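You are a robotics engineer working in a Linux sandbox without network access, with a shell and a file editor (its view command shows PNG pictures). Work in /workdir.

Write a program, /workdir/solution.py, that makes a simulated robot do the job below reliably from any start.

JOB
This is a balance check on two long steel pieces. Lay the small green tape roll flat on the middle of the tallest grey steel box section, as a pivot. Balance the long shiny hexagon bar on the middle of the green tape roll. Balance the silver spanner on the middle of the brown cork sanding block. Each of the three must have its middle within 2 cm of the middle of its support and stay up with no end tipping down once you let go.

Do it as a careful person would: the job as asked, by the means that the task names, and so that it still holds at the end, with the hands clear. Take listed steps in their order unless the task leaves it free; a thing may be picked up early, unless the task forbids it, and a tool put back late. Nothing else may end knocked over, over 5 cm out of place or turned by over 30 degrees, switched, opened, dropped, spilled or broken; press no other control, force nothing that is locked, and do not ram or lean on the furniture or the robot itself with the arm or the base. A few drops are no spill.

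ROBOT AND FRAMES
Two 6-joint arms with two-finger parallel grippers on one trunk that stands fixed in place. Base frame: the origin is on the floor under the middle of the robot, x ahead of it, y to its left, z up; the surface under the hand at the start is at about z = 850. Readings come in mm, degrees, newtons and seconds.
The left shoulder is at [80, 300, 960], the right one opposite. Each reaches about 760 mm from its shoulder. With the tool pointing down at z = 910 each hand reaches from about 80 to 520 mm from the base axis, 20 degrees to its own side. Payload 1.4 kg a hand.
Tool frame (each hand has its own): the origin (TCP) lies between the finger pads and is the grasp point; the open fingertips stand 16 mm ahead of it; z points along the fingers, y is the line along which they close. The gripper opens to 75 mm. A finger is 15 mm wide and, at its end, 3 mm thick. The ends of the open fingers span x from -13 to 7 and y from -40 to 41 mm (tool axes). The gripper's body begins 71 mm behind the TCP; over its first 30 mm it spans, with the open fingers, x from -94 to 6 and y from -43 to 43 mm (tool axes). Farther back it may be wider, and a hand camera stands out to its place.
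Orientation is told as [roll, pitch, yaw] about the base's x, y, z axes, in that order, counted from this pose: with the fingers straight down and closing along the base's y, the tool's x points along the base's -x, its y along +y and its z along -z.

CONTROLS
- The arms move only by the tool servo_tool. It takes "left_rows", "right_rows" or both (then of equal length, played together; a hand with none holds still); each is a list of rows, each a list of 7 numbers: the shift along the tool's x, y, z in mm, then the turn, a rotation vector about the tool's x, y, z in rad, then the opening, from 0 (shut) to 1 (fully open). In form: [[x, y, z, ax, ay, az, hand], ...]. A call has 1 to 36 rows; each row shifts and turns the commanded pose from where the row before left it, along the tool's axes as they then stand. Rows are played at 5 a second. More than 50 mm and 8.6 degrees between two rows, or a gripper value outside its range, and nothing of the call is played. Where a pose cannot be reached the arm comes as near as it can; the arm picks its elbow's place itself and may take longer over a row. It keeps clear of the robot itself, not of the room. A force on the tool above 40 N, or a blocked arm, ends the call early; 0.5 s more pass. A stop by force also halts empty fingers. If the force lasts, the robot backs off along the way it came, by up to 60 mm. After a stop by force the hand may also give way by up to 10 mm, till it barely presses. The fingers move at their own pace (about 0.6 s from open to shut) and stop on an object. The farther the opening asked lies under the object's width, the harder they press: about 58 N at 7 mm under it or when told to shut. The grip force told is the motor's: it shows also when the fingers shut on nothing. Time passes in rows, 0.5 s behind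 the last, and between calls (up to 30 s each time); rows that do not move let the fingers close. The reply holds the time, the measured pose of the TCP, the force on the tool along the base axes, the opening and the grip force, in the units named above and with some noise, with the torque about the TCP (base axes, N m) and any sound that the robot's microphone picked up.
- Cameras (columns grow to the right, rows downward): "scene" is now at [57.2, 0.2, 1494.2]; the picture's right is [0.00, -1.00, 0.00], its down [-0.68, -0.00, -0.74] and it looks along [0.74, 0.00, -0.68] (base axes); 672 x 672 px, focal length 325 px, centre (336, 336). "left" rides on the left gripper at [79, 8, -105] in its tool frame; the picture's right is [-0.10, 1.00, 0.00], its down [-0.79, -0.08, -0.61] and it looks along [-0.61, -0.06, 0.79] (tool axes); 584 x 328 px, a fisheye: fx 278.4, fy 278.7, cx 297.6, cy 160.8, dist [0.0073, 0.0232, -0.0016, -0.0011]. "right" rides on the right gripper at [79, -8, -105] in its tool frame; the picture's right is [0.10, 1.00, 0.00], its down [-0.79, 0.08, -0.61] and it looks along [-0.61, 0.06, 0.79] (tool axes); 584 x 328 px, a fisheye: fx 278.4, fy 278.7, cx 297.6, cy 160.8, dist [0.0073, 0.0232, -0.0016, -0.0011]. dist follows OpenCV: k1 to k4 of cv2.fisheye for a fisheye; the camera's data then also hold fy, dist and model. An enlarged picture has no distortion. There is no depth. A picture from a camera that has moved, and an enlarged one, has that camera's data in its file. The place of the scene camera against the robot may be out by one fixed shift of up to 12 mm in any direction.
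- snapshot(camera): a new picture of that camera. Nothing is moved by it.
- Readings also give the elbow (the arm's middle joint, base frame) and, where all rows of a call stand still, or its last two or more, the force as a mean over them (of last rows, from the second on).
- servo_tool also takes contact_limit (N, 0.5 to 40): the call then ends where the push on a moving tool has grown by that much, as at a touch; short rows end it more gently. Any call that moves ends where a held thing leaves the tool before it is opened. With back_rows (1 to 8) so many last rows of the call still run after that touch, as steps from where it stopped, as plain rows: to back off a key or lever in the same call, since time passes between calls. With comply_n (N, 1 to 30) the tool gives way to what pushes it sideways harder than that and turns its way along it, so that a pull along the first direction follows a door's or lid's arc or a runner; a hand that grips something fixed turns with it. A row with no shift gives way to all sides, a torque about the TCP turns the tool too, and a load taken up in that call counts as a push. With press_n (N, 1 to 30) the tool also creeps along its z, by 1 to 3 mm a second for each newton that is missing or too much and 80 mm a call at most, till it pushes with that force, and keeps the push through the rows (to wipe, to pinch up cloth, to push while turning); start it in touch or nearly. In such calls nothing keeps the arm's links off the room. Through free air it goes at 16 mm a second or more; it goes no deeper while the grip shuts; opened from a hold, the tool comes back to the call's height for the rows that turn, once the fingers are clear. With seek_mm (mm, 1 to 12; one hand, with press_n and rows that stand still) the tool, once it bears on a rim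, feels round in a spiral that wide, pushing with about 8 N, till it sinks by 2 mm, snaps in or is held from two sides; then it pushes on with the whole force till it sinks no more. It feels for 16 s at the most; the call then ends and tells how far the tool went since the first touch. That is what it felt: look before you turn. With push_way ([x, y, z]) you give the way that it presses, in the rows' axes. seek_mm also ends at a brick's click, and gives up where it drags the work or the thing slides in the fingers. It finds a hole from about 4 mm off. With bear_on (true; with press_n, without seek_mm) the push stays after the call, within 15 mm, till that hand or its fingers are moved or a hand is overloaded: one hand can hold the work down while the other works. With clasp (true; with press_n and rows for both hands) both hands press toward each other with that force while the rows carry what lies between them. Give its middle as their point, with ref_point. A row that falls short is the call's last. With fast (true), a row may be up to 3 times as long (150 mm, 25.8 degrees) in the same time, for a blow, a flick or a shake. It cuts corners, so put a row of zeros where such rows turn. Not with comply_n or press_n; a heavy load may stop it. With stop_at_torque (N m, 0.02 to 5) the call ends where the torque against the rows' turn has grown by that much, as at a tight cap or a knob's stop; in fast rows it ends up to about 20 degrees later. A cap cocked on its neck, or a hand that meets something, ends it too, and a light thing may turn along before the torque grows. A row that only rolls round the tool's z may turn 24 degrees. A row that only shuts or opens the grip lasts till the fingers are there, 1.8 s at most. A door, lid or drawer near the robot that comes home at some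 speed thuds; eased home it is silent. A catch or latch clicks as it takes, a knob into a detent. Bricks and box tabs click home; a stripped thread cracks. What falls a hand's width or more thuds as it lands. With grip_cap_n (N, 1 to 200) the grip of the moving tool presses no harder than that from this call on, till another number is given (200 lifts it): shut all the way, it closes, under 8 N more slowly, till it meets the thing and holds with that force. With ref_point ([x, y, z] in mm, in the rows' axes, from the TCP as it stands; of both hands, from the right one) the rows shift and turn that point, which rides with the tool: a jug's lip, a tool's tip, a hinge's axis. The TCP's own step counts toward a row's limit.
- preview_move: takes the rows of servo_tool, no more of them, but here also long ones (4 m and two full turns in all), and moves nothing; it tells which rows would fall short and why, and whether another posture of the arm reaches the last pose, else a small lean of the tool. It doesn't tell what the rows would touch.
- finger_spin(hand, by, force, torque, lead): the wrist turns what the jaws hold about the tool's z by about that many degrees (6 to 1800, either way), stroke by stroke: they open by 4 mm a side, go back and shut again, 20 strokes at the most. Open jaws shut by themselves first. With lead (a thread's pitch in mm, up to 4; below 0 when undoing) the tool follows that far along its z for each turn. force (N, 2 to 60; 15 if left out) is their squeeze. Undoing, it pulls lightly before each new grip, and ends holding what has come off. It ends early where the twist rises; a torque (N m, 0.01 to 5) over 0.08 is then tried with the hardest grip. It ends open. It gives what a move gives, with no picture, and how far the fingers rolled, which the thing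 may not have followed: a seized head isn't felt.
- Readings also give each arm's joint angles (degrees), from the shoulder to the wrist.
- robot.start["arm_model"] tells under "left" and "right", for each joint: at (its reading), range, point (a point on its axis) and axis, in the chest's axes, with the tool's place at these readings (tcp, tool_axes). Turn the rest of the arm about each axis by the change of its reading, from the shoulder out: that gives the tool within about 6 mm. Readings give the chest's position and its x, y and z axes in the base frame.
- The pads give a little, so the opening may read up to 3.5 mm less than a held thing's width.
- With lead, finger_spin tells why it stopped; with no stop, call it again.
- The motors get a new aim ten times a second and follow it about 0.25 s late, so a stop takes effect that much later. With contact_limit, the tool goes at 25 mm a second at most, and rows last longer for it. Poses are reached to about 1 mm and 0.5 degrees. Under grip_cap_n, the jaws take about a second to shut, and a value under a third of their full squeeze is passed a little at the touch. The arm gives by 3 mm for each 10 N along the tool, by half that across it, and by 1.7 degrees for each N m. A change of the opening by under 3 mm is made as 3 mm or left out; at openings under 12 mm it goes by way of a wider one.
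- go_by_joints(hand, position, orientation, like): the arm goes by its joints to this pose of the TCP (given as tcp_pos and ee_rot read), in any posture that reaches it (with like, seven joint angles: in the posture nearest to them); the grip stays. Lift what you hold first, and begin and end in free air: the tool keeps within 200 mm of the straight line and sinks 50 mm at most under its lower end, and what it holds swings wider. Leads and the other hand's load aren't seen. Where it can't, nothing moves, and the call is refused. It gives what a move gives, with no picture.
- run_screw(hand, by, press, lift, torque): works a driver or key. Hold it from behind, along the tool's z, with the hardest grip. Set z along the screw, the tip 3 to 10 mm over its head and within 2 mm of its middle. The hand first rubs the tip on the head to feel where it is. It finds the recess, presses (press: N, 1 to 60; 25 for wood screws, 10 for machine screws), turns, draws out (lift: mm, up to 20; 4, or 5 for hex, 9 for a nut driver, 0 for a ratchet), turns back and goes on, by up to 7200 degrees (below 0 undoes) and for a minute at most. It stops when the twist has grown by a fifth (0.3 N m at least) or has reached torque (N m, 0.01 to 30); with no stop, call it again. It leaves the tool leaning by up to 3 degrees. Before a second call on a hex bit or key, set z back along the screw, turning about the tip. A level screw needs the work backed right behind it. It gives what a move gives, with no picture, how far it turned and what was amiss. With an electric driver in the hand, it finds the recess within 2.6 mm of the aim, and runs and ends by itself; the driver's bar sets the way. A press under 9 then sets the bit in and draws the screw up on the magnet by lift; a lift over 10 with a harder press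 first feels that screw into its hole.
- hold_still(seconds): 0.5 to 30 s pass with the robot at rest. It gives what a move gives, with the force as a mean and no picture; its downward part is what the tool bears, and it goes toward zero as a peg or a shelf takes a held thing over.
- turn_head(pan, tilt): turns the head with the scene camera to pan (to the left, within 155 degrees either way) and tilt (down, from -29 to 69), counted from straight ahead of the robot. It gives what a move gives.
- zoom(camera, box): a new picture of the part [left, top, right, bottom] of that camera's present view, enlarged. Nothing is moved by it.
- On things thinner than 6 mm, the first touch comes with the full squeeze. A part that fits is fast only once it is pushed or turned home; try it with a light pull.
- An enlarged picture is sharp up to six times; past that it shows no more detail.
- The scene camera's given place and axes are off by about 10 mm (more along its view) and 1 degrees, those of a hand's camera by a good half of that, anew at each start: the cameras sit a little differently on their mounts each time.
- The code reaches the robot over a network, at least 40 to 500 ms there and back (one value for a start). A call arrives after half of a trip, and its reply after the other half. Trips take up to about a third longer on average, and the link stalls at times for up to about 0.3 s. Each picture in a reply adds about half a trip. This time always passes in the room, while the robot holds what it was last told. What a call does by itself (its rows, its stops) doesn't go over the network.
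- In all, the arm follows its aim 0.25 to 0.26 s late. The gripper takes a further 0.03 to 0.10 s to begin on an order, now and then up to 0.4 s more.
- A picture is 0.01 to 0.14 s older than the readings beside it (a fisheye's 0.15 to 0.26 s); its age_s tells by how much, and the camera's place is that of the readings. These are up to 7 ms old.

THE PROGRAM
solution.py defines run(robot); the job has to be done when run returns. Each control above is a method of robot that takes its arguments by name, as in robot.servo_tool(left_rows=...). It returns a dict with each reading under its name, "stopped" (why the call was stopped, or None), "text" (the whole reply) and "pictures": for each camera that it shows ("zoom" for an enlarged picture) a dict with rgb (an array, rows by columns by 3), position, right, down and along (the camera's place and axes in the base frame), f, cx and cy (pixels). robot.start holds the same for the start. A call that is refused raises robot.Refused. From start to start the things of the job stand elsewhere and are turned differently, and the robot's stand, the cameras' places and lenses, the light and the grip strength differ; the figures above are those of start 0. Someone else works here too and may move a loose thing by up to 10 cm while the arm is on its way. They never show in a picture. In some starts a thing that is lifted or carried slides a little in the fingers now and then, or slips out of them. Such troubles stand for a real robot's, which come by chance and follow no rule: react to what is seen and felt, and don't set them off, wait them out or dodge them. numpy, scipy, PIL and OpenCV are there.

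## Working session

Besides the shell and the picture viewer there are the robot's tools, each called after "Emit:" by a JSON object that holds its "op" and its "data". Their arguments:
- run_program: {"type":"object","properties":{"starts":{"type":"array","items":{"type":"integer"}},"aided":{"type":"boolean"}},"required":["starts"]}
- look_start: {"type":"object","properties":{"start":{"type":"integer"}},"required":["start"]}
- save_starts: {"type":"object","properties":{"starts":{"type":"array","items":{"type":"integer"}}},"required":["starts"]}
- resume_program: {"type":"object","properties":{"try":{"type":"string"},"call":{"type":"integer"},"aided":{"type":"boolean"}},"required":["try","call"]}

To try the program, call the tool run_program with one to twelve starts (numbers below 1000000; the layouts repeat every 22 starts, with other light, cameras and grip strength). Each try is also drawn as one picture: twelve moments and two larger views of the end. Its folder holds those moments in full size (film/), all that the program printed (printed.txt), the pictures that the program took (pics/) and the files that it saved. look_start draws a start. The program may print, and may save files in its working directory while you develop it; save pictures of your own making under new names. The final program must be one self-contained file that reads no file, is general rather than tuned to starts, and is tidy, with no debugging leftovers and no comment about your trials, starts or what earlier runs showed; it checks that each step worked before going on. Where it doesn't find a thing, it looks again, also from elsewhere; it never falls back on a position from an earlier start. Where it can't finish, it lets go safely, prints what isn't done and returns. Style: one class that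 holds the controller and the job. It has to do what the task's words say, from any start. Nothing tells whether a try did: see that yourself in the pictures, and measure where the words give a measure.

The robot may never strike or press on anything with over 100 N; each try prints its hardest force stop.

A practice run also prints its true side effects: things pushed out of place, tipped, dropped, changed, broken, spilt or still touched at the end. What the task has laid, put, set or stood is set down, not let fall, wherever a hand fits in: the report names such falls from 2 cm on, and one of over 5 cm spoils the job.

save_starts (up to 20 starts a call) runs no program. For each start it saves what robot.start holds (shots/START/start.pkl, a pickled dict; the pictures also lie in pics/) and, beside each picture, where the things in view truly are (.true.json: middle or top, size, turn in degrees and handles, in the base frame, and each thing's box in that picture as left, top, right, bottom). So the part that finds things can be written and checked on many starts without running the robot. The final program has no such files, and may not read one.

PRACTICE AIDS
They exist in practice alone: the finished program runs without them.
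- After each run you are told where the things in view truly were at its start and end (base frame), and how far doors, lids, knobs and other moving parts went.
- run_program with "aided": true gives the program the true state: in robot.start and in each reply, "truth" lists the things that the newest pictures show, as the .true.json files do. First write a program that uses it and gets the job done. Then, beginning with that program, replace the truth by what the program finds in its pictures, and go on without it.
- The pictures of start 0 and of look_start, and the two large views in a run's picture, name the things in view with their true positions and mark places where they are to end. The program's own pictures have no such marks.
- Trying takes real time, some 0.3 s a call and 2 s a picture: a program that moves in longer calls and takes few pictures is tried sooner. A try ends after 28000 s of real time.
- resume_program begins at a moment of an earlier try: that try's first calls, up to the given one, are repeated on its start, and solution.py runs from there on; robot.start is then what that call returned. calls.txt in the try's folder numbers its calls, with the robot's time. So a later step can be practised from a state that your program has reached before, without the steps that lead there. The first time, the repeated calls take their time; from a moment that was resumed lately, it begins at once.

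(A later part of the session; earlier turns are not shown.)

View /workdir/view/m0.png

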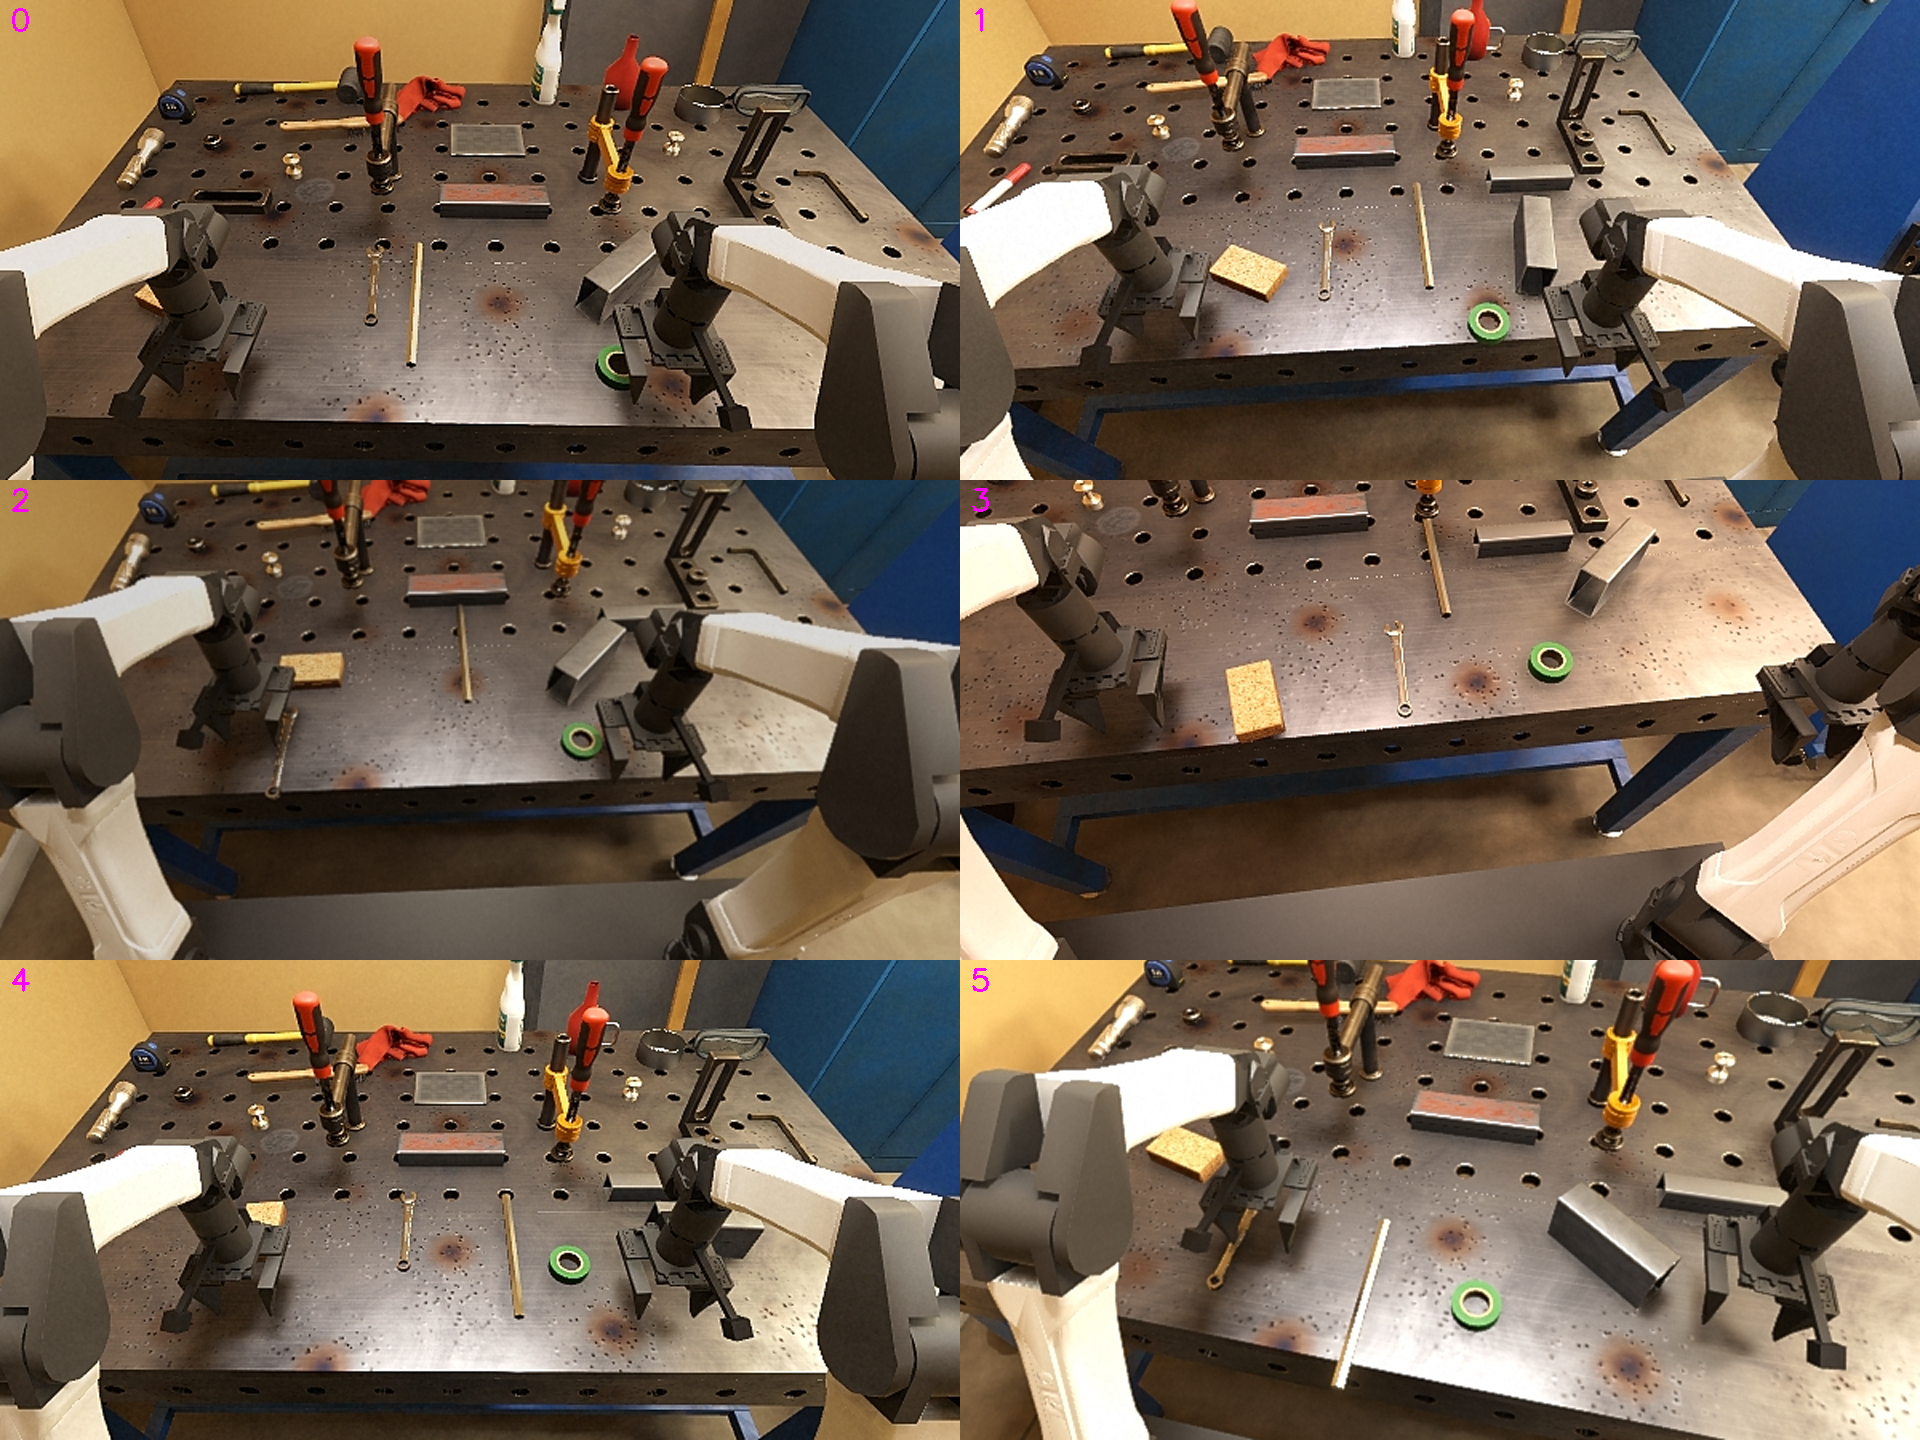

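View /workdir/view/m1.png

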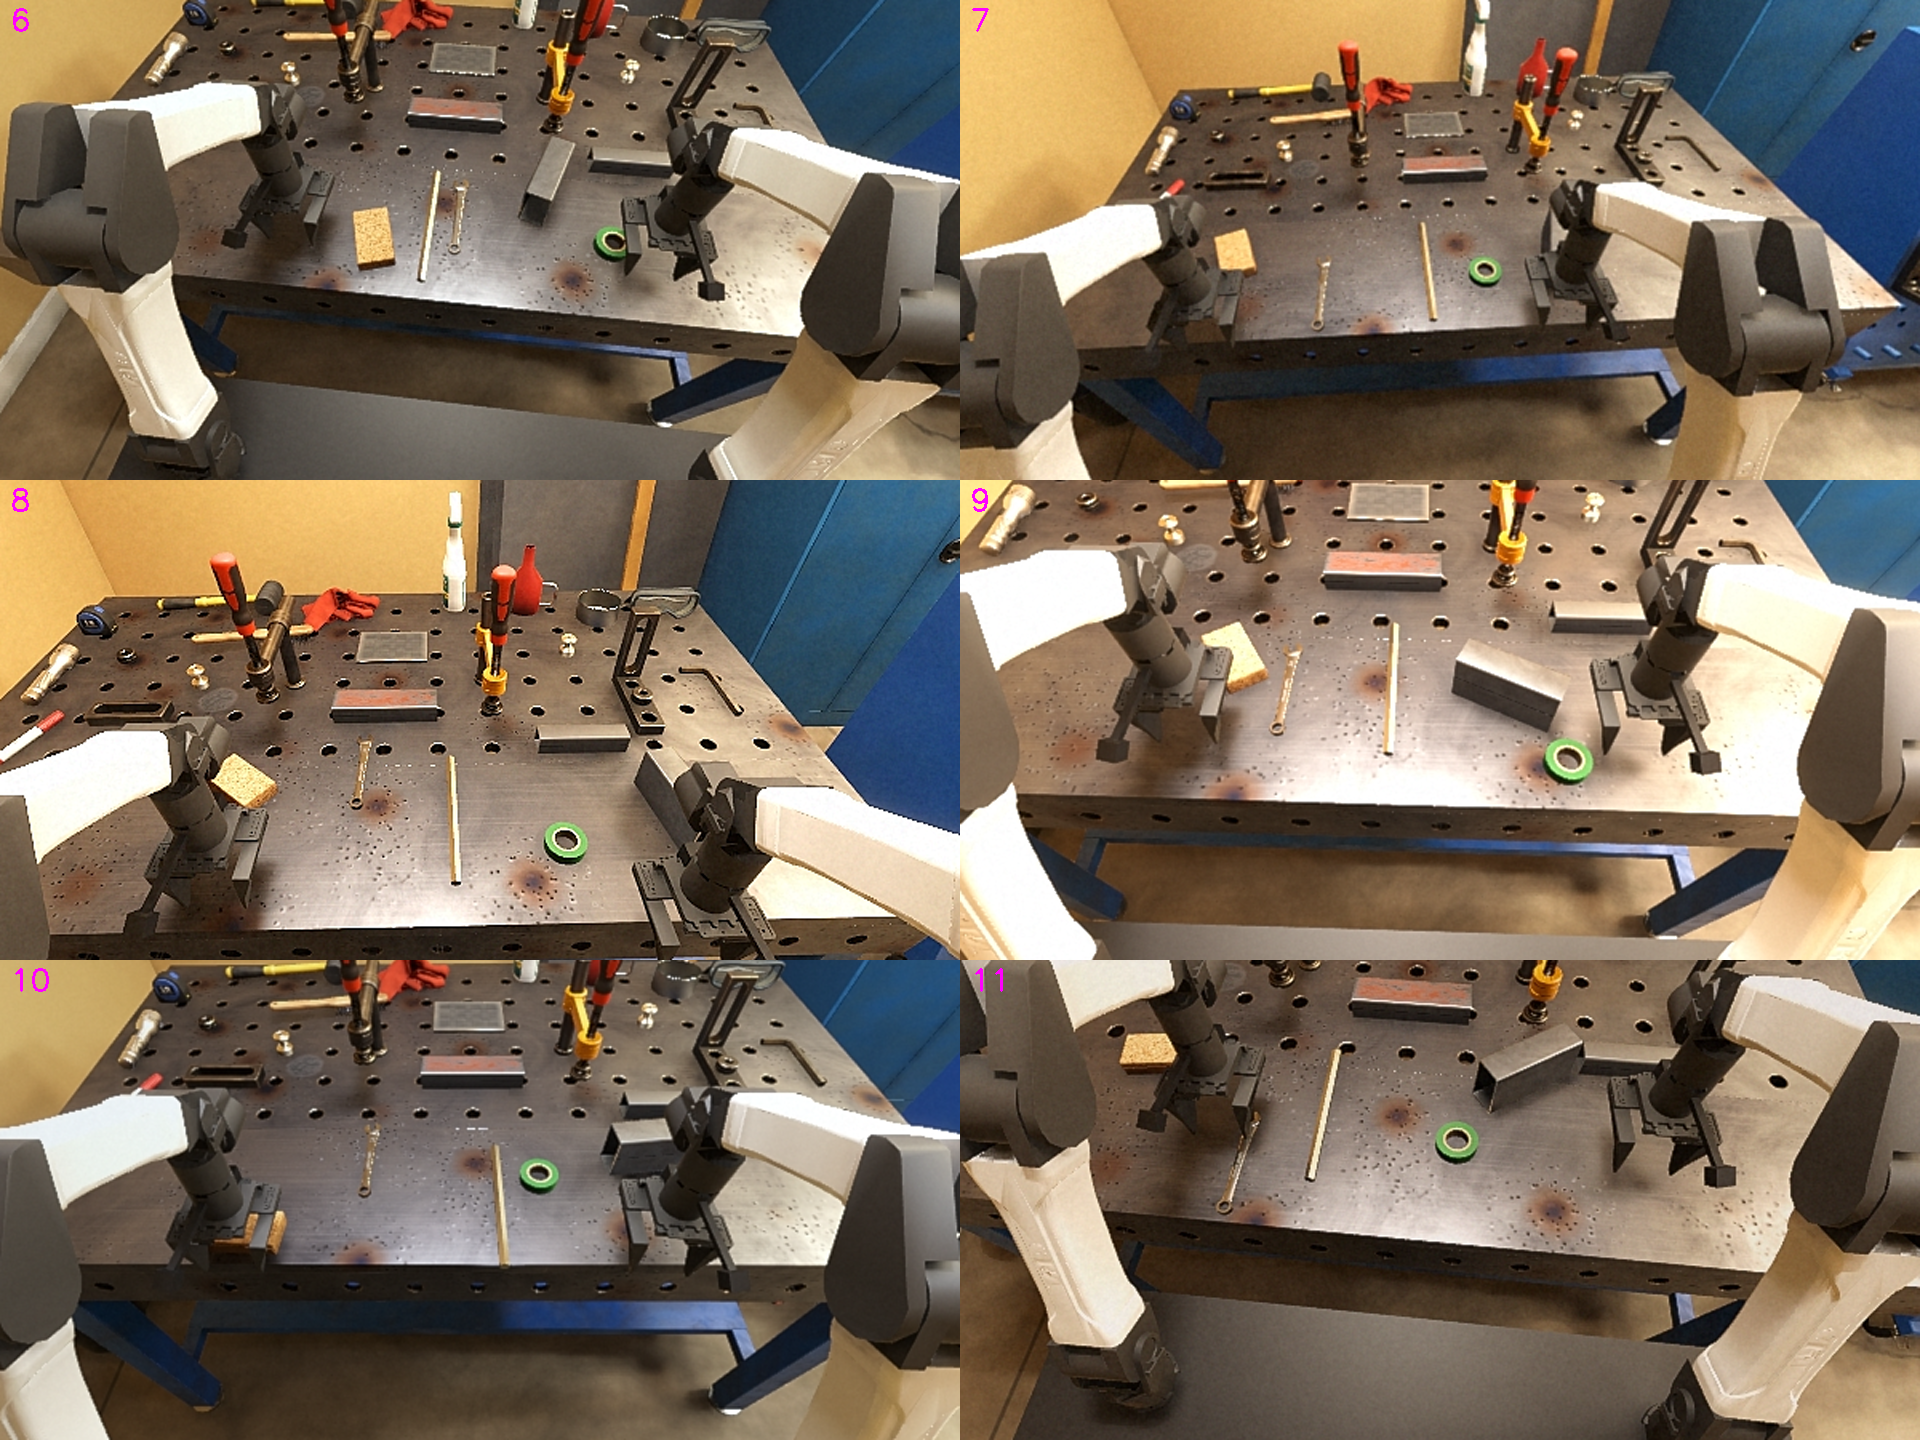

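View /workdir/view/m2.png

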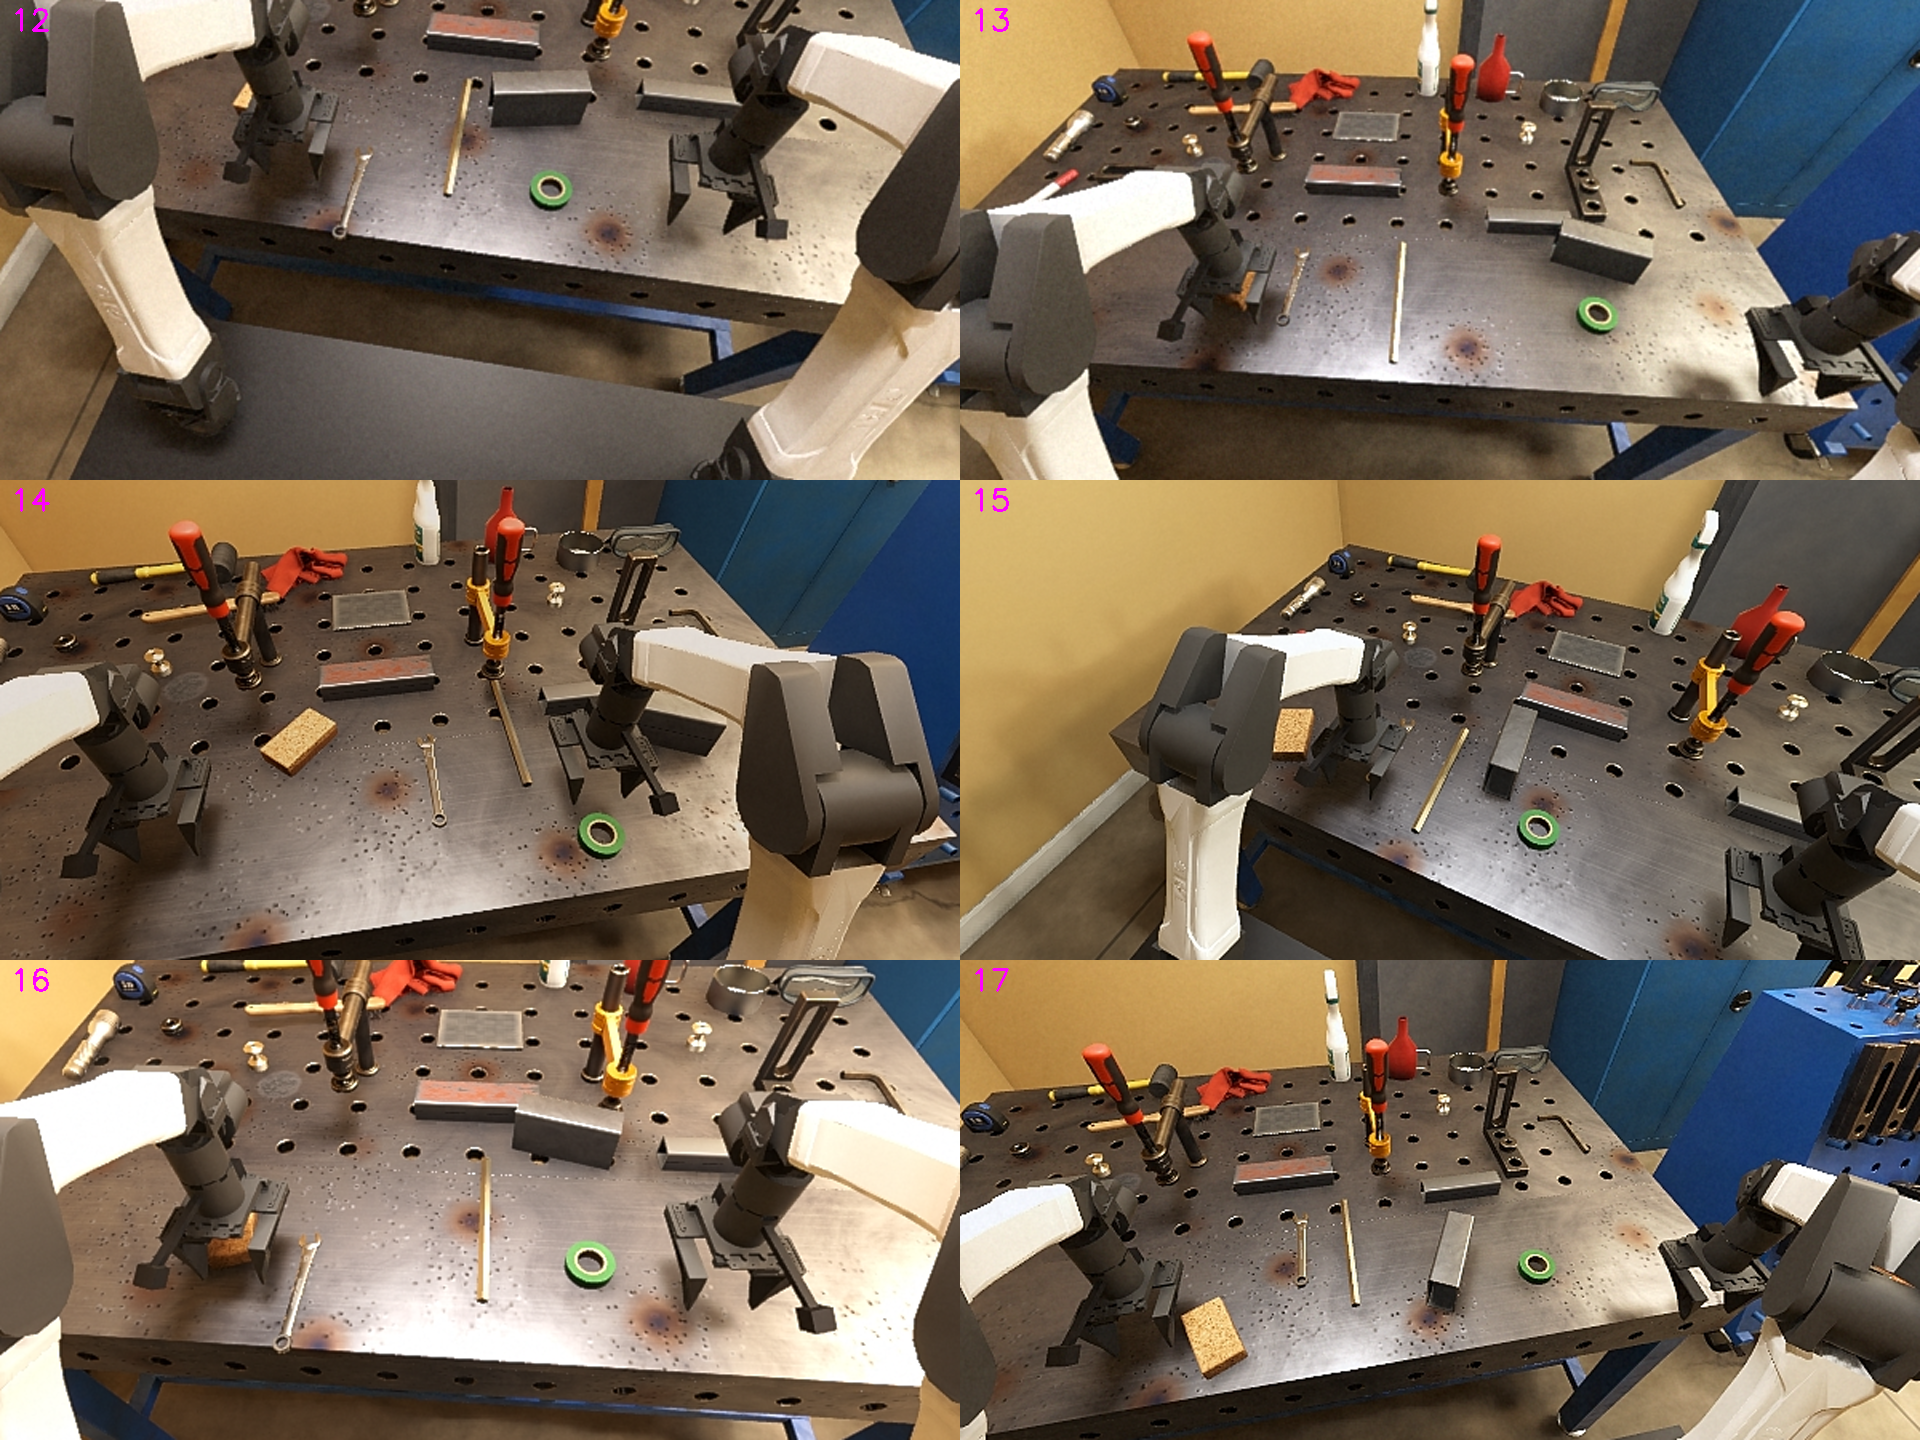

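```bash
cd /workdir && cat > solution.py <<'E'
import numpy as np, pickle, time
from scipy.spatial.transform import Rotation as Rot
R0=np.diag([-1.,1,-1])
def frame(yaw,tilt=0):
    return Rot.from_euler('z',yaw,degrees=True).as_matrix()@Rot.from_euler('y',-tilt,degrees=True).as_matrix()@R0
class X:
    def __init__(s,robot):
        s.r=robot; s.last=robot.start; s.log=[]; s.T={}
        s.note(robot.start,'start')
    def note(s,rep,tag):
        s.log.append((tag,rep))
        if 'left_tcp_pos' in rep: s.last=rep
        for t in (rep.get('truth') or []):
            if isinstance(t,dict): s.T[t['name']]=t
        return rep
    def pose(s,h):
        return np.array(s.last[h+'_tcp_pos']),Rot.from_euler('xyz',s.last[h+'_ee_rot'],degrees=True).as_matrix()@R0
    def rows(s,h,p,R,grip,n=None,step=40):
        p0,Ra=s.pose(h); rv=Rot.from_matrix(Ra.T@R).as_rotvec()
        n=n or int(max(1,np.ceil(np.linalg.norm(p-p0)/step),np.ceil(np.degrees(np.linalg.norm(rv))/8)))
        out=[]
        for i in range(n):
            Ri=Ra@Rot.from_rotvec(rv*i/n).as_matrix()
            out.append([*(Ri.T@(p-p0)/n),*(rv/n),grip])
        return [[float(v) for v in r] for r in out]
    def move(s,h,p,R,grip=1.,tag='move',step=40,**k):
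        p=np.array(p,float); t=time.time()
        rep=s.note(s.r.servo_tool(**{h+'_rows':s.rows(h,p,R,grip,step=step)},**k),tag)
        q,Q=s.pose(h)
        print(tag,h,'t',rep['time'],'err',np.round(q-p,1),np.round(np.degrees(Rot.from_matrix(Q@R.T).as_rotvec()),1),rep['stopped'],list(rep['pictures']),'F',rep[h+'_contact_force'],'open',rep[h+'_opening'],rep[h+'_grasp_force'],'q',rep[h+'_joint angles'],'wall %.1f'%(time.time()-t))
        return rep
def run(robot):
    x=X(robot)
    print(type(robot.start.get('truth')),str(robot.start.get('truth'))[:300])
    for h,sg in (('left',1),('right',-1)):
        p,R=x.pose(h)
        rep=x.move(h,[p[0],p[1],1020],R)
        x.move(h,[130,sg*490,1020],frame(sg*70))
    print(rep['text'])
    rep=x.note(robot.turn_head(pan=0,tilt=54),'head'); print(rep['text'],list(rep['pictures']))
    rep=x.note(robot.snapshot(camera='scene'),'scene'); print(rep['text'],list(rep.keys()))
    for b in ([100,180,572,420],[200,220,424,444],[300,280,412,392]):
        rep=x.note(robot.zoom(camera='scene',box=b),'zoom')
        print(rep['text'],{a:(b.shape if a=='rgb' else b) for a,b in rep['pictures']['zoom'].items()})
    T=dict(x.T)
    for h,n in (('right','insulating tape'),('right','tall box section'),('right','hexagon bar'),('left','spanner'),('left','sanding block')):
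        c=np.array(T[n]['centre']); sg=1 if h=='left' else -1
        d=c[:2]-[60,300*sg]; a=np.degrees(np.arctan2(d[1],d[0])); r=np.linalg.norm(d)
        rr=min(r-40,400)
        p=[60+rr*d[0]/r,300*sg+rr*d[1]/r,1020]
        x.move(h,p,frame(a,0),tag=n)
        x.move(h,[p[0],p[1],970],frame(a,-10),tag=n)
        rep=x.note(robot.zoom(camera=h,box=[146,0,438,250]),'hzoom '+n)
        print({a:(b.shape if a=='rgb' else b) for a,b in rep['pictures']['zoom'].items()})
        x.move(h,p,frame(a,0),tag=n)
        if n=='hexagon bar': x.move(h,[130,sg*490,1020],frame(sg*70))
    print(robot.preview_move(right_rows=[[-400,0,0,0,0,0,1],[-400,0,0,0,0,0,1]]))
    pickle.dump(x.log,open('log.pkl','wb'))
E
```

```text
(no output)
```

Emit:
{"op": "run_program", "data": {"starts": [0], "aided": true}}

```text
start 0: the program ran to its end; ended at 43 s after 31 calls; force stops 0; side effects: none; picture: runs/003_start0/film.png
truly, at the start (base frame, mm): insulating tape middle [452.0, -259.0, 859.0], turned 129.0 degrees; tall box section middle [599.0, -287.0, 890.0], turned -47.0 degrees; spanner middle [609.0, 107.0, 854.0], turned 4.0 degrees; sanding block middle [559.0, 407.0, 865.0], turned -115.0 degrees; hexagon bar middle [572.0, 36.0, 858.0], turned 0.0 degrees; square tube middle [700.0, -460.0, 870.0], turned -90.0 degrees; yellow arm clamp pad middle [749.0, -300.0, 912.0], slid to 0.0 (shut -20.0, open 48.0); yellow arm clamp screw middle [743.0, -300.0, 1097.0], turned to 0.0 degrees (shut -1800.0, open 4320.0); black tube clamp pad middle [746.0, 100.0, 951.0], slid to 0.0 (shut -10.0, open 48.0); black tube clamp head middle [744.0, 100.0, 995.0], turned to 0.0 degrees (shut -170.0, open 170.0); scale stop middle [800.0, 400.0, 862.0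], turned -90.0 degrees; marker pen middle [740.0, 560.0, 859.0], turned -20.0 degrees; yellow arm clamp arm middle [824.0, -300.0, 969.0], slid to -0.0 (shut -88.0, open 64.0)
truly, at the end (base frame, mm): insulating tape middle [452.0, -259.0, 859.0], turned 129.0 degrees; tall box section middle [599.0, -287.0, 890.0], turned -47.0 degrees; spanner middle [609.0, 107.0, 854.0], turned 4.0 degrees; sanding block middle [559.0, 407.0, 865.0], turned -115.0 degrees; hexagon bar middle [572.0, 36.0, 858.0], turned 0.0 degrees; black tube clamp head middle [744.0, 100.0, 995.0], turned to 0.0 degrees (shut -170.0, open 170.0); black tube clamp pad middle [746.0, 100.0, 951.0], slid to 0.0 (shut -10.0, open 48.0); black tube clamp screw middle [739.0, 100.0, 1127.0], turned to 0.0 degrees (shut -900.0, open 4320.0); scale stop middle [800.0, 400.0, 862.0], turned -90.0 degrees
truly, parts that move: yellow arm clamp pad slides from -20 (shut) to 48 (open) mm: 0 at the start, 0 to 0 on the way, 0 at the end; yellow arm clamp screw turns from -1800 (shut) to 4320 (open) degrees: 0 at the start, 0 to 0 on the way, 0 at the end; black tube clamp pad slides from -10 (shut) to 48 (open) mm: 0 at the start, 0 to 0 on the way, 0 at the end; black tube clamp head turns from -170 (shut) to 170 (open) degrees: 0 at the start, 0 to 0 on the way, 0 at the end; yellow arm clamp arm slides from -88 (shut) to 64 (open) mm: -0 at the start, -0 to -0 on the way, -0 at the end; black tube clamp screw turns from -900 (shut) to 4320 (open) degrees: 0 at the start, 0 to 0 on the way, 0 at the end
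[8.3, 23.4, 0.0, 68.2, 87.7, 89.8, 7.1] wall 0.9
sanding block left t 40.6 err [ -59.  -119.2   38.5] [  0.9  -9.6 -11.6] None [] F [-1.8, -0.2, -0.8] open 75.1 0.0 q [5.2, 25.1, 0.0, 67.4, 87.9, 89.8, 5.7] wall 1.1
{'position': array([ 313.8,  271.9, 1113.1]), 'right': array([ 0.0893,  0.996 , -0.0038]), 'down': array([ 0.7912, -0.0686,  0.6077]), 'along': array([ 0.605 , -0.0572, -0.7941]), 'f': 447.1, 'cx': 305.5, 'cy': 371.6, 'age_s': 0.241, 'rgb': (584, 584, 3)}
sanding block left t 42.6 err [ -50.6 -100.9  -13.9] [-0.1  0.1 -9.9] None [] F [-6.4, 0.1, -2.6] open 75.1 0.0 q [2.2, 26.6, 0.0, 65.7, 87.9, 89.9, 4.4] wall 1.2
{'stopped': None, 'text': 'right hand would fall short: row 1, 2 (row 1: joint 4 at its end (1 is at the shoulder); short by 292.0 mm and 0.0 degrees; no clear posture reaches the last pose from here)', 'right hand would fall short': 'row 1, 2 (row 1: joint 4 at its end (1 is at the shoulder); short by 292.0 mm and 0.0 degrees; no clear posture reaches the last pose from here)', 'truth': [{'name': 'insulating tape', 'centre': [452.0, -259.0, 859.0], 'size': [62.0, 62.0, 19.0], 'yaw': 129.0, 'tilt': 0, 'foot_top_z': [850.0, 869.0]}, {'name': 'tall box section', 'centre': [599.0, -287.0, 890.0], 'size': [150.0, 50.0, 80.0], 'yaw': -47.0, 'tilt': 0, 'foot_top_z': [850.0, 930.0]}, {'name': 'spanner', 'centre': [609.0, 107.0, 854.0], 'size': [174.0, 30.0, 9.0], 'yaw': 4.0, 'tilt': 1, 'foot_top_z': [848.0, 859.0], 'handles': [[609.0, 106.0, 854.0]]}, {'name': 'sanding block', 'centre': [559.0, 407.0, 865.0], 'size': [110.0, 62.0, 30.0], 'yaw': -115.0, 'tilt': 0, 'foot_top_z': [850.0, 880.0]}, {'name': 'hexagon bar', 'centre': [572.0, 36.0, 858.0], 'size': [240.0, 14.0, 16.0], 'yaw': 0.0, 'tilt': 0, 'foot_top_z': [850.0, 866.0]}, {'name': 'black tube clamp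 head', 'centre': [744.0, 100.0, 995.0], 'moves': 'turns', 'axis': [1.0, 0.0, 0.04], 'pivot': [744.0, 100.0, 995.0], 'now': 0.0, 'shut_open': [-170.0, 170.0]}, {'name': 'black tube clamp pad', 'centre': [746.0, 100.0, 951.0], 'moves': 'slides', 'axis': [0.04, 0.0, -1.0], 'now': 0.0, 'shut_open': [-10.0, 48.0]}, {'name': 'black tube clamp screw', 'centre': [739.0, 100.0, 1127.0], 'handles': [[738.0, 100.0, 1171.0]], 'moves': 'turns', 'axis': [0.04, 0.0, -1.0], 'pivot': [746.0, 100.0, 941.0], 'now': 0.0, 'shut_open': [-900.0, 4320.0]}, {'name': 'scale stop', 'centre': [800.0, 400.0, 862.0], 'size': [150.0, 50.0, 25.0], 'yaw': -90.0, 'tilt': 0, 'foot_top_z': [850.0, 875.0]}], 'pictures': {}}
```

```bash
cd /workdir && ls runs/003_start0 runs/003_start0/pics && cut -c1-330 runs/003_start0/printed.txt | head -80
```

```text
runs/003_start0:
calls.txt
film
film.png
log.pkl
pics
printed.txt
solution.py

runs/003_start0/pics:
000_left.json
000_left.png
000_right.json
000_right.png
000_scene.json
000_scene.png
007_scene.json
007_scene.png
008_zoom.json
008_zoom.png
009_zoom.json
009_zoom.png
010_zoom.json
010_zoom.png
014_zoom.json
014_zoom.png
019_zoom.json
019_zoom.png
023_zoom.json
023_zoom.png
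030_zoom.json
030_zoom.png
035_zoom.json
035_zoom.png
<class 'list'> [{'name': 'insulating tape', 'centre': [452.0, -259.0, 859.0], 'size': [62.0, 62.0, 19.0], 'yaw': 129.0, 'tilt': 0, 'foot_top_z': [850.0, 869.0]}, {'name': 'tall box section', 'centre': [599.0, -287.0, 890.0], 'size': [150.0, 50.0, 80.0], 'yaw': -47.0, 'tilt': 0, 'foot_top_z': [850.0, 930.0]}, {'nam
move left t 1.6 err [  1.7   0.3 -14. ] [0.  0.1 0. ] None [] F [-2.1, -1.0, -2.4] open 75.1 0.0 q [0.3, 25.9, 0.0, 66.8, 87.6, 90.4, -0.3] wall 1.4
move left t 4.4 err [-2.6  0.1  0. ] [ 0.2  0.  -0.2] None [] F [-2.6, -4.2, -4.8] open 75.1 0.1 q [-70.3, -5.4, 0.0, 100.6, 84.6, 90.1, -0.5] wall 2.4
move right t 6.3 err [ -0.5   0.4 -13.1] [-0.   0.2  0. ] None [] F [-4.6, -0.1, -3.5] open 75.1 0.0 q [-0.2, 25.6, 0.0, 67.1, 87.8, 89.7, -0.2] wall 1.6
move right t 9.2 err [ 0.2 -0.5 -4.8] [-0.  -0.2 -0.1] None [] F [-0.4, 1.1, -2.1] open 75.1 0.0 q [-69.9, -5.1, 0.0, 101.4, 83.6, 89.8, 0.2] wall 2.5
time: 6.3
left_tcp_pos: [127.2, 490.3, 1019.9]
left_ee_rot: [0.1, -0.2, 69.8]
left_contact_force: [-0.7, -2.9, -2.0]
left_wrist_torque: [0.02, 0.02, -0.03]
left_opening: 75.1
left_grasp_force: 0.1
left_joint angles: [-70.4, -5.3, 0.0, 100.5, 84.6, 90.1, -0.5]
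left_elbow: [59.0, 296.0, 1223.0]
right_tcp_pos: [395.7, -300.4, 1006.9]
right_ee_rot: [0.3, 0.4, 0.0]
right_contact_force: [-4.6, -0.1, -3.5]
right_wrist_torque: [0.02, -0.07, 0.0]
right_opening: 75.1
right_grasp_force: 0.0
right_joint angles: [-0.2, 25.6, 0.0, 67.1, 87.8, 89.7, -0.2]
right_elbow: [194.2, -299.9, 1198.0]
right hand out of reach, approached as far as the arm can: row 4 (row 4: joint 4 at its end (1 is at the shoulder); short by 12.0 mm and 0.0 degrees)
right joints allow a turn about the tool's z of: [120.0, -120.0]
chest position: [0.1, -0.0, 960.0]
chest axes: [[1.0, 0.0, 0.0], [0.0, 1.0, 0.0], [0.0, 0.0, 1.0]]
head pan, tilt: [0.1, 42.5]
time: 10.8
left_tcp_pos: [127.3, 490.3, 1019.9]
left_ee_rot: [0.1, -0.2, 69.8]
left_contact_force: [-0.8, -2.7, -2.6]
left_wrist_torque: [0.07, 0.02, 0.0]
left_opening: 75.1
left_grasp_force: 0.1
left_joint angles: [-70.4, -5.3, 0.0, 100.5, 84.6, 90.1, -0.5]
left_elbow: [59.0, 296.0, 1223.0]
right_tcp_pos: [130.0, -490.5, 1015.2]
right_ee_rot: [0.1, -0.1, -70.2]
right_contact_force: [-1.3, 1.5, -2.2]
right_wrist_torque: [-0.02, 0.02, 0.02]
right_opening: 75.1
right_grasp_force: 0.2
right_joint angles: [-69.9, -5.1, 0.0, 101.4, 83.6, 89.9, 0.2]
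right_elbow: [59.1, -296.9, 1222.9]
chest position: [0.1, -0.0, 960.0]
chest axes: [[1.0, 0.0, 0.0], [0.0, 1.0, 0.0], [0.0, 0.0, 1.0]]
head pan, tilt: [-0.1, 54.0] []
taken ['stopped', 'text', 'taken', 'truth', 'pictures']
1.42 times; it has an f, cx and cy of its own {'position': array([ 4.3000e+01, -1.0000e-01,  1.4748e+03]), 'right': array([-0.0014, -1.    ,  0.    ]), 'down': array([-0.8095,  0.0011, -0.5871]), 'along': array([ 5.871e-01, -8.000e-04, -8.095e-01]), 'f': 463.3, 'cx': 336.0, 'cy': 387.3, 'age_s': 0.035, 'rgb': (672, 672, 3)}
3.00 times; it has an f, cx and cy of its own {'position': array([ 4.3000e+01, -1.0000e-01,  1.4748e+03]), 'right': array([-0.0014, -1.    ,  0.    ]), 'down': array([-0.8095,  0.0011, -0.5871]), 'along': array([ 5.871e-01, -8.000e-04, -8.095e-01]), 'f': 976.1, 'cx': 408.0, 'cy': 348.0, 'age_s': 0.051, 'rgb': (672, 672, 3)}
6.00 times; it has an f, cx and cy of its own {'position': array([ 4.3000e+01, -1.0000e-01,  1.4748e+03]), 'right': array([-0.0014, -1.    ,  0.    ]), 'down': array([-0.8095,  0.0011, -0.5871]), 'along': array([ 5.871e-01, -8.000e-04, -8.095e-01]), 'f': 1952.3, 'cx': 216.0, 'cy': 336.0, 'age_s': 0.025, 'rgb': (672, 672, 3)}
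insulating tape right t 16.5 err [-40.3 -32.9   2.1] [  0.4  -0.8 -10.2] None [] F [-4.9, 0.2, -3.0] open 75.1 0.0 q [0.0, 19.0, 0.0, 72.6, 87.6, 89.7, 4.2] wall 2.4
insulating tape right t 17.7 err [-29.5 -21.6  31.2] [ 0.3 -7.5 -7.2] None [] F [-5.5, 0.5, -2.3] open 75.1 0.0 q [2.2, 24.2, 0.0, 70.8, 87.5, 89.9, 3.4] wall 1.3
{'position': array([ 308.9, -290.1, 1108.8]), 'right': array([-0.0776,  0.9969,  0.0029]), 'down': array([0.8133, 0.0616, 0.5785]), 'along': array([ 0.5767,  0.0472, -0.8157]), 'f': 447.1, 'cx': 305.5, 'cy': 371.6, 'age_s': 0.175, 'rgb': (584, 584, 3)}
insulating tape right t 19.6 err [-25.3 -19.9 -17.5] [-0.1  2.1 -6.7] None [] F [-5.1, -1.4, -3.2] open 75.1 0.1 q [2.5, 24.8, 0.0, 69.5, 87.8, 89.9, 3.1] wall 1.2
tall box section right t 20.8 err [-70.1   7.2 -17.3] [-0.   1.7 -1.6] None [] F [-4.2, -0.7, -2.1] open 75.1 0.1 q [2.5, 25.3, 0.0, 68.7, 87.7, 89.9, 2.7] wall 1.2
tall box section right t 22.0 err [-67.9   7.1  29.4] [ 0.1 -7.9 -1.6] None [] F [-5.6, -0.4, -2.8] open 75.1 0.1 q [2.5, 26.2, 0.0, 68.2, 87.7, 89.9, 2.7] wall 0.9
{'position': array([ 317.9, -290.1, 1106.4]), 'right': array([-0.0931,  0.9956,  0.0029]), 'down': array([0.8094, 0.074 , 0.5826]), 'along': array([ 0.5799,  0.0566, -0.8128]), 'f': 447.1, 'cx': 305.5, 'cy': 371.6, 'age_s': 0.181, 'rgb': (584, 584, 3)}
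tall box section right t 23.9 err [-62.1   7.4 -20.3] [-0.   1.7 -1.4] None [] F [-4.5, -0.9, -3.5] open 75.1 0.0 q [2.5, 27.2, 0.0, 66.6, 87.9, 89.9, 2.5] wall 1.0
hexagon bar right t 25.4 err [   0.3 -160.3  -19.9] [ -0.4   1.3 -25.6] None [] F [-4.1, -0.2, -1.4] open 75.1 0.1 q [9.7, 27.3, 0.0, 66.3, 87.7, 89.8, 2.0] wall 1.2
hexagon bar right t 26.7 err [  -0.  -148.2   28.6] [  3.2  -8.1 -23.4] None [] F [-2.8, 0.1, -0.8] open 75.1 0.1 q [11.8, 27.8, 0.0, 65.8, 87.7, 90.0, 1.9] wall 1.1
{'position': array([ 320.9, -248.8, 1104.6]), 'right': array([-0.2661,  0.9639,  0.0015]), 'down': array([0.7764, 0.2134, 0.5931]), 'along': array([ 0.5713,  0.159 , -0.8052]), 'f': 447.1, 'cx': 305.5, 'cy': 371.6, 'age_s': 0.171, 'rgb': (584, 584, 3)}
hexagon bar right t 28.6 err [  -0.3 -123.9  -21.6] [ -0.3   0.7 -19.5] None [] F [-8.0, -3.1, -4.6] open 75.1 0.1 q [15.7, 28.8, 0.0, 64.4, 87.7, 90.0, 1.9] wall 1.1
move right t 31.8 err [-0.4  3.5  0.1] [-0.4  0.4 -0.3] None [] F [0.1, 4.1, -4.1] open 75.1 0.1 q [-69.3, -5.9, 0.0, 101.0, 84.7, 90.5, 1.0] wall 2.6
spanner left t 34.9 err [-70.3  75.9   1.8] [-0.6 -0.6 20.5] None [] F [-4.1, 0.7, -3.2] open 75.1 0.1 q [8.9, 18.9, 0.0, 72.8, 87.5, 89.6, 9.9] wall 2.7
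spanner left t 36.2 err [-65.7  70.   46.8] [-2.  -9.8 18.8] None [] F [1.9, -0.9, 2.1] open 75.1 0.1 q [9.9, 20.8, 0.0, 71.4, 87.7, 89.7, 9.4] wall 1.3
{'position': array([ 292.6,  246.1, 1120.8]), 'right': array([ 0.1073,  0.9942, -0.0043]), 'down': array([ 0.7866, -0.0822,  0.612 ]), 'along': array([ 0.6082, -0.0691, -0.7908]), 'f': 447.1, 'cx': 305.5, 'cy': 371.6, 'age_s': 0.232, 'rgb': (584, 584, 3)}
spanner left t 38.0 err [-61.5  63.   -4.2] [-0.4 -0.2 16.8] None [] F [-3.9, 1.3, -2.9] open 75.1 0.0 q [11.2, 21.9, 0.0, 70.1, 87.6, 89.8, 8.6] wall 1.0
sanding block left t 39.2 err [ -64.8 -137.3   -5.6] [ -0.2  -0.6 -13.3] None [] F [-3.0, 0.0, -0.7] open 75.1 0.1 q [8.3, 23.4, 0.0, 68.2, 87.7, 89.8, 7.1] wall 0.9
sanding block left t 40.6 err [ -59.  -119.2   38.5] [  0.9  -9.6 -11.6] None [] F [-1.8, -0.2, -0.8] open 75.1 0.0 q [5.2, 25.1, 0.0, 67.4, 87.9, 89.8, 5.7] wall 1.1
{'position': array([ 313.8,  271.9, 1113.1]), 'right': array([ 0.0893,  0.996 , -0.0038]), 'down': array([ 0.7912, -0.0686,  0.6077]), 'along': array([ 0.605 , -0.0572, -0.7941]), 'f': 447.1, 'cx': 305.5, 'cy': 371.6, 'age_s': 0.241, 'rgb': (584, 584, 3)}
sanding block left t 42.6 err [ -50.6 -100.9  -13.9] [-0.1  0.1 -9.9] None [] F [-6.4, 0.1, -2.6] open 75.1 0.0 q [2.2, 26.6, 0.0, 65.7, 87.9, 89.9, 4.4] wall 1.2
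{'stopped': None, 'text': 'right hand would fall short: row 1, 2 (row 1: joint 4 at its end (1 is at the shoulder); short by 292.0 mm and 0.0 degrees; no clear posture reaches the last pose from here)', 'right hand would fall short': 'row 1, 2 (row 1: joint 4 at its end (1 is at the shoulder); short by 292.0 mm and 0.0 degrees; 
```

```bash
cd /workdir && python3 -c "
import cv2,numpy as np
d='runs/003_start0/pics/'
a=[cv2.imread(d+f) for f in ['007_scene.png','009_zoom.png','010_zoom.png']]
b=[cv2.resize(cv2.imread(d+f),(672,672)) for f in ['014_zoom.png','023_zoom.png','035_zoom.png']]
cv2.imwrite('view/a.png',np.vstack([np.hstack(a),np.hstack(b)]))"
```

```text
(no output)
```

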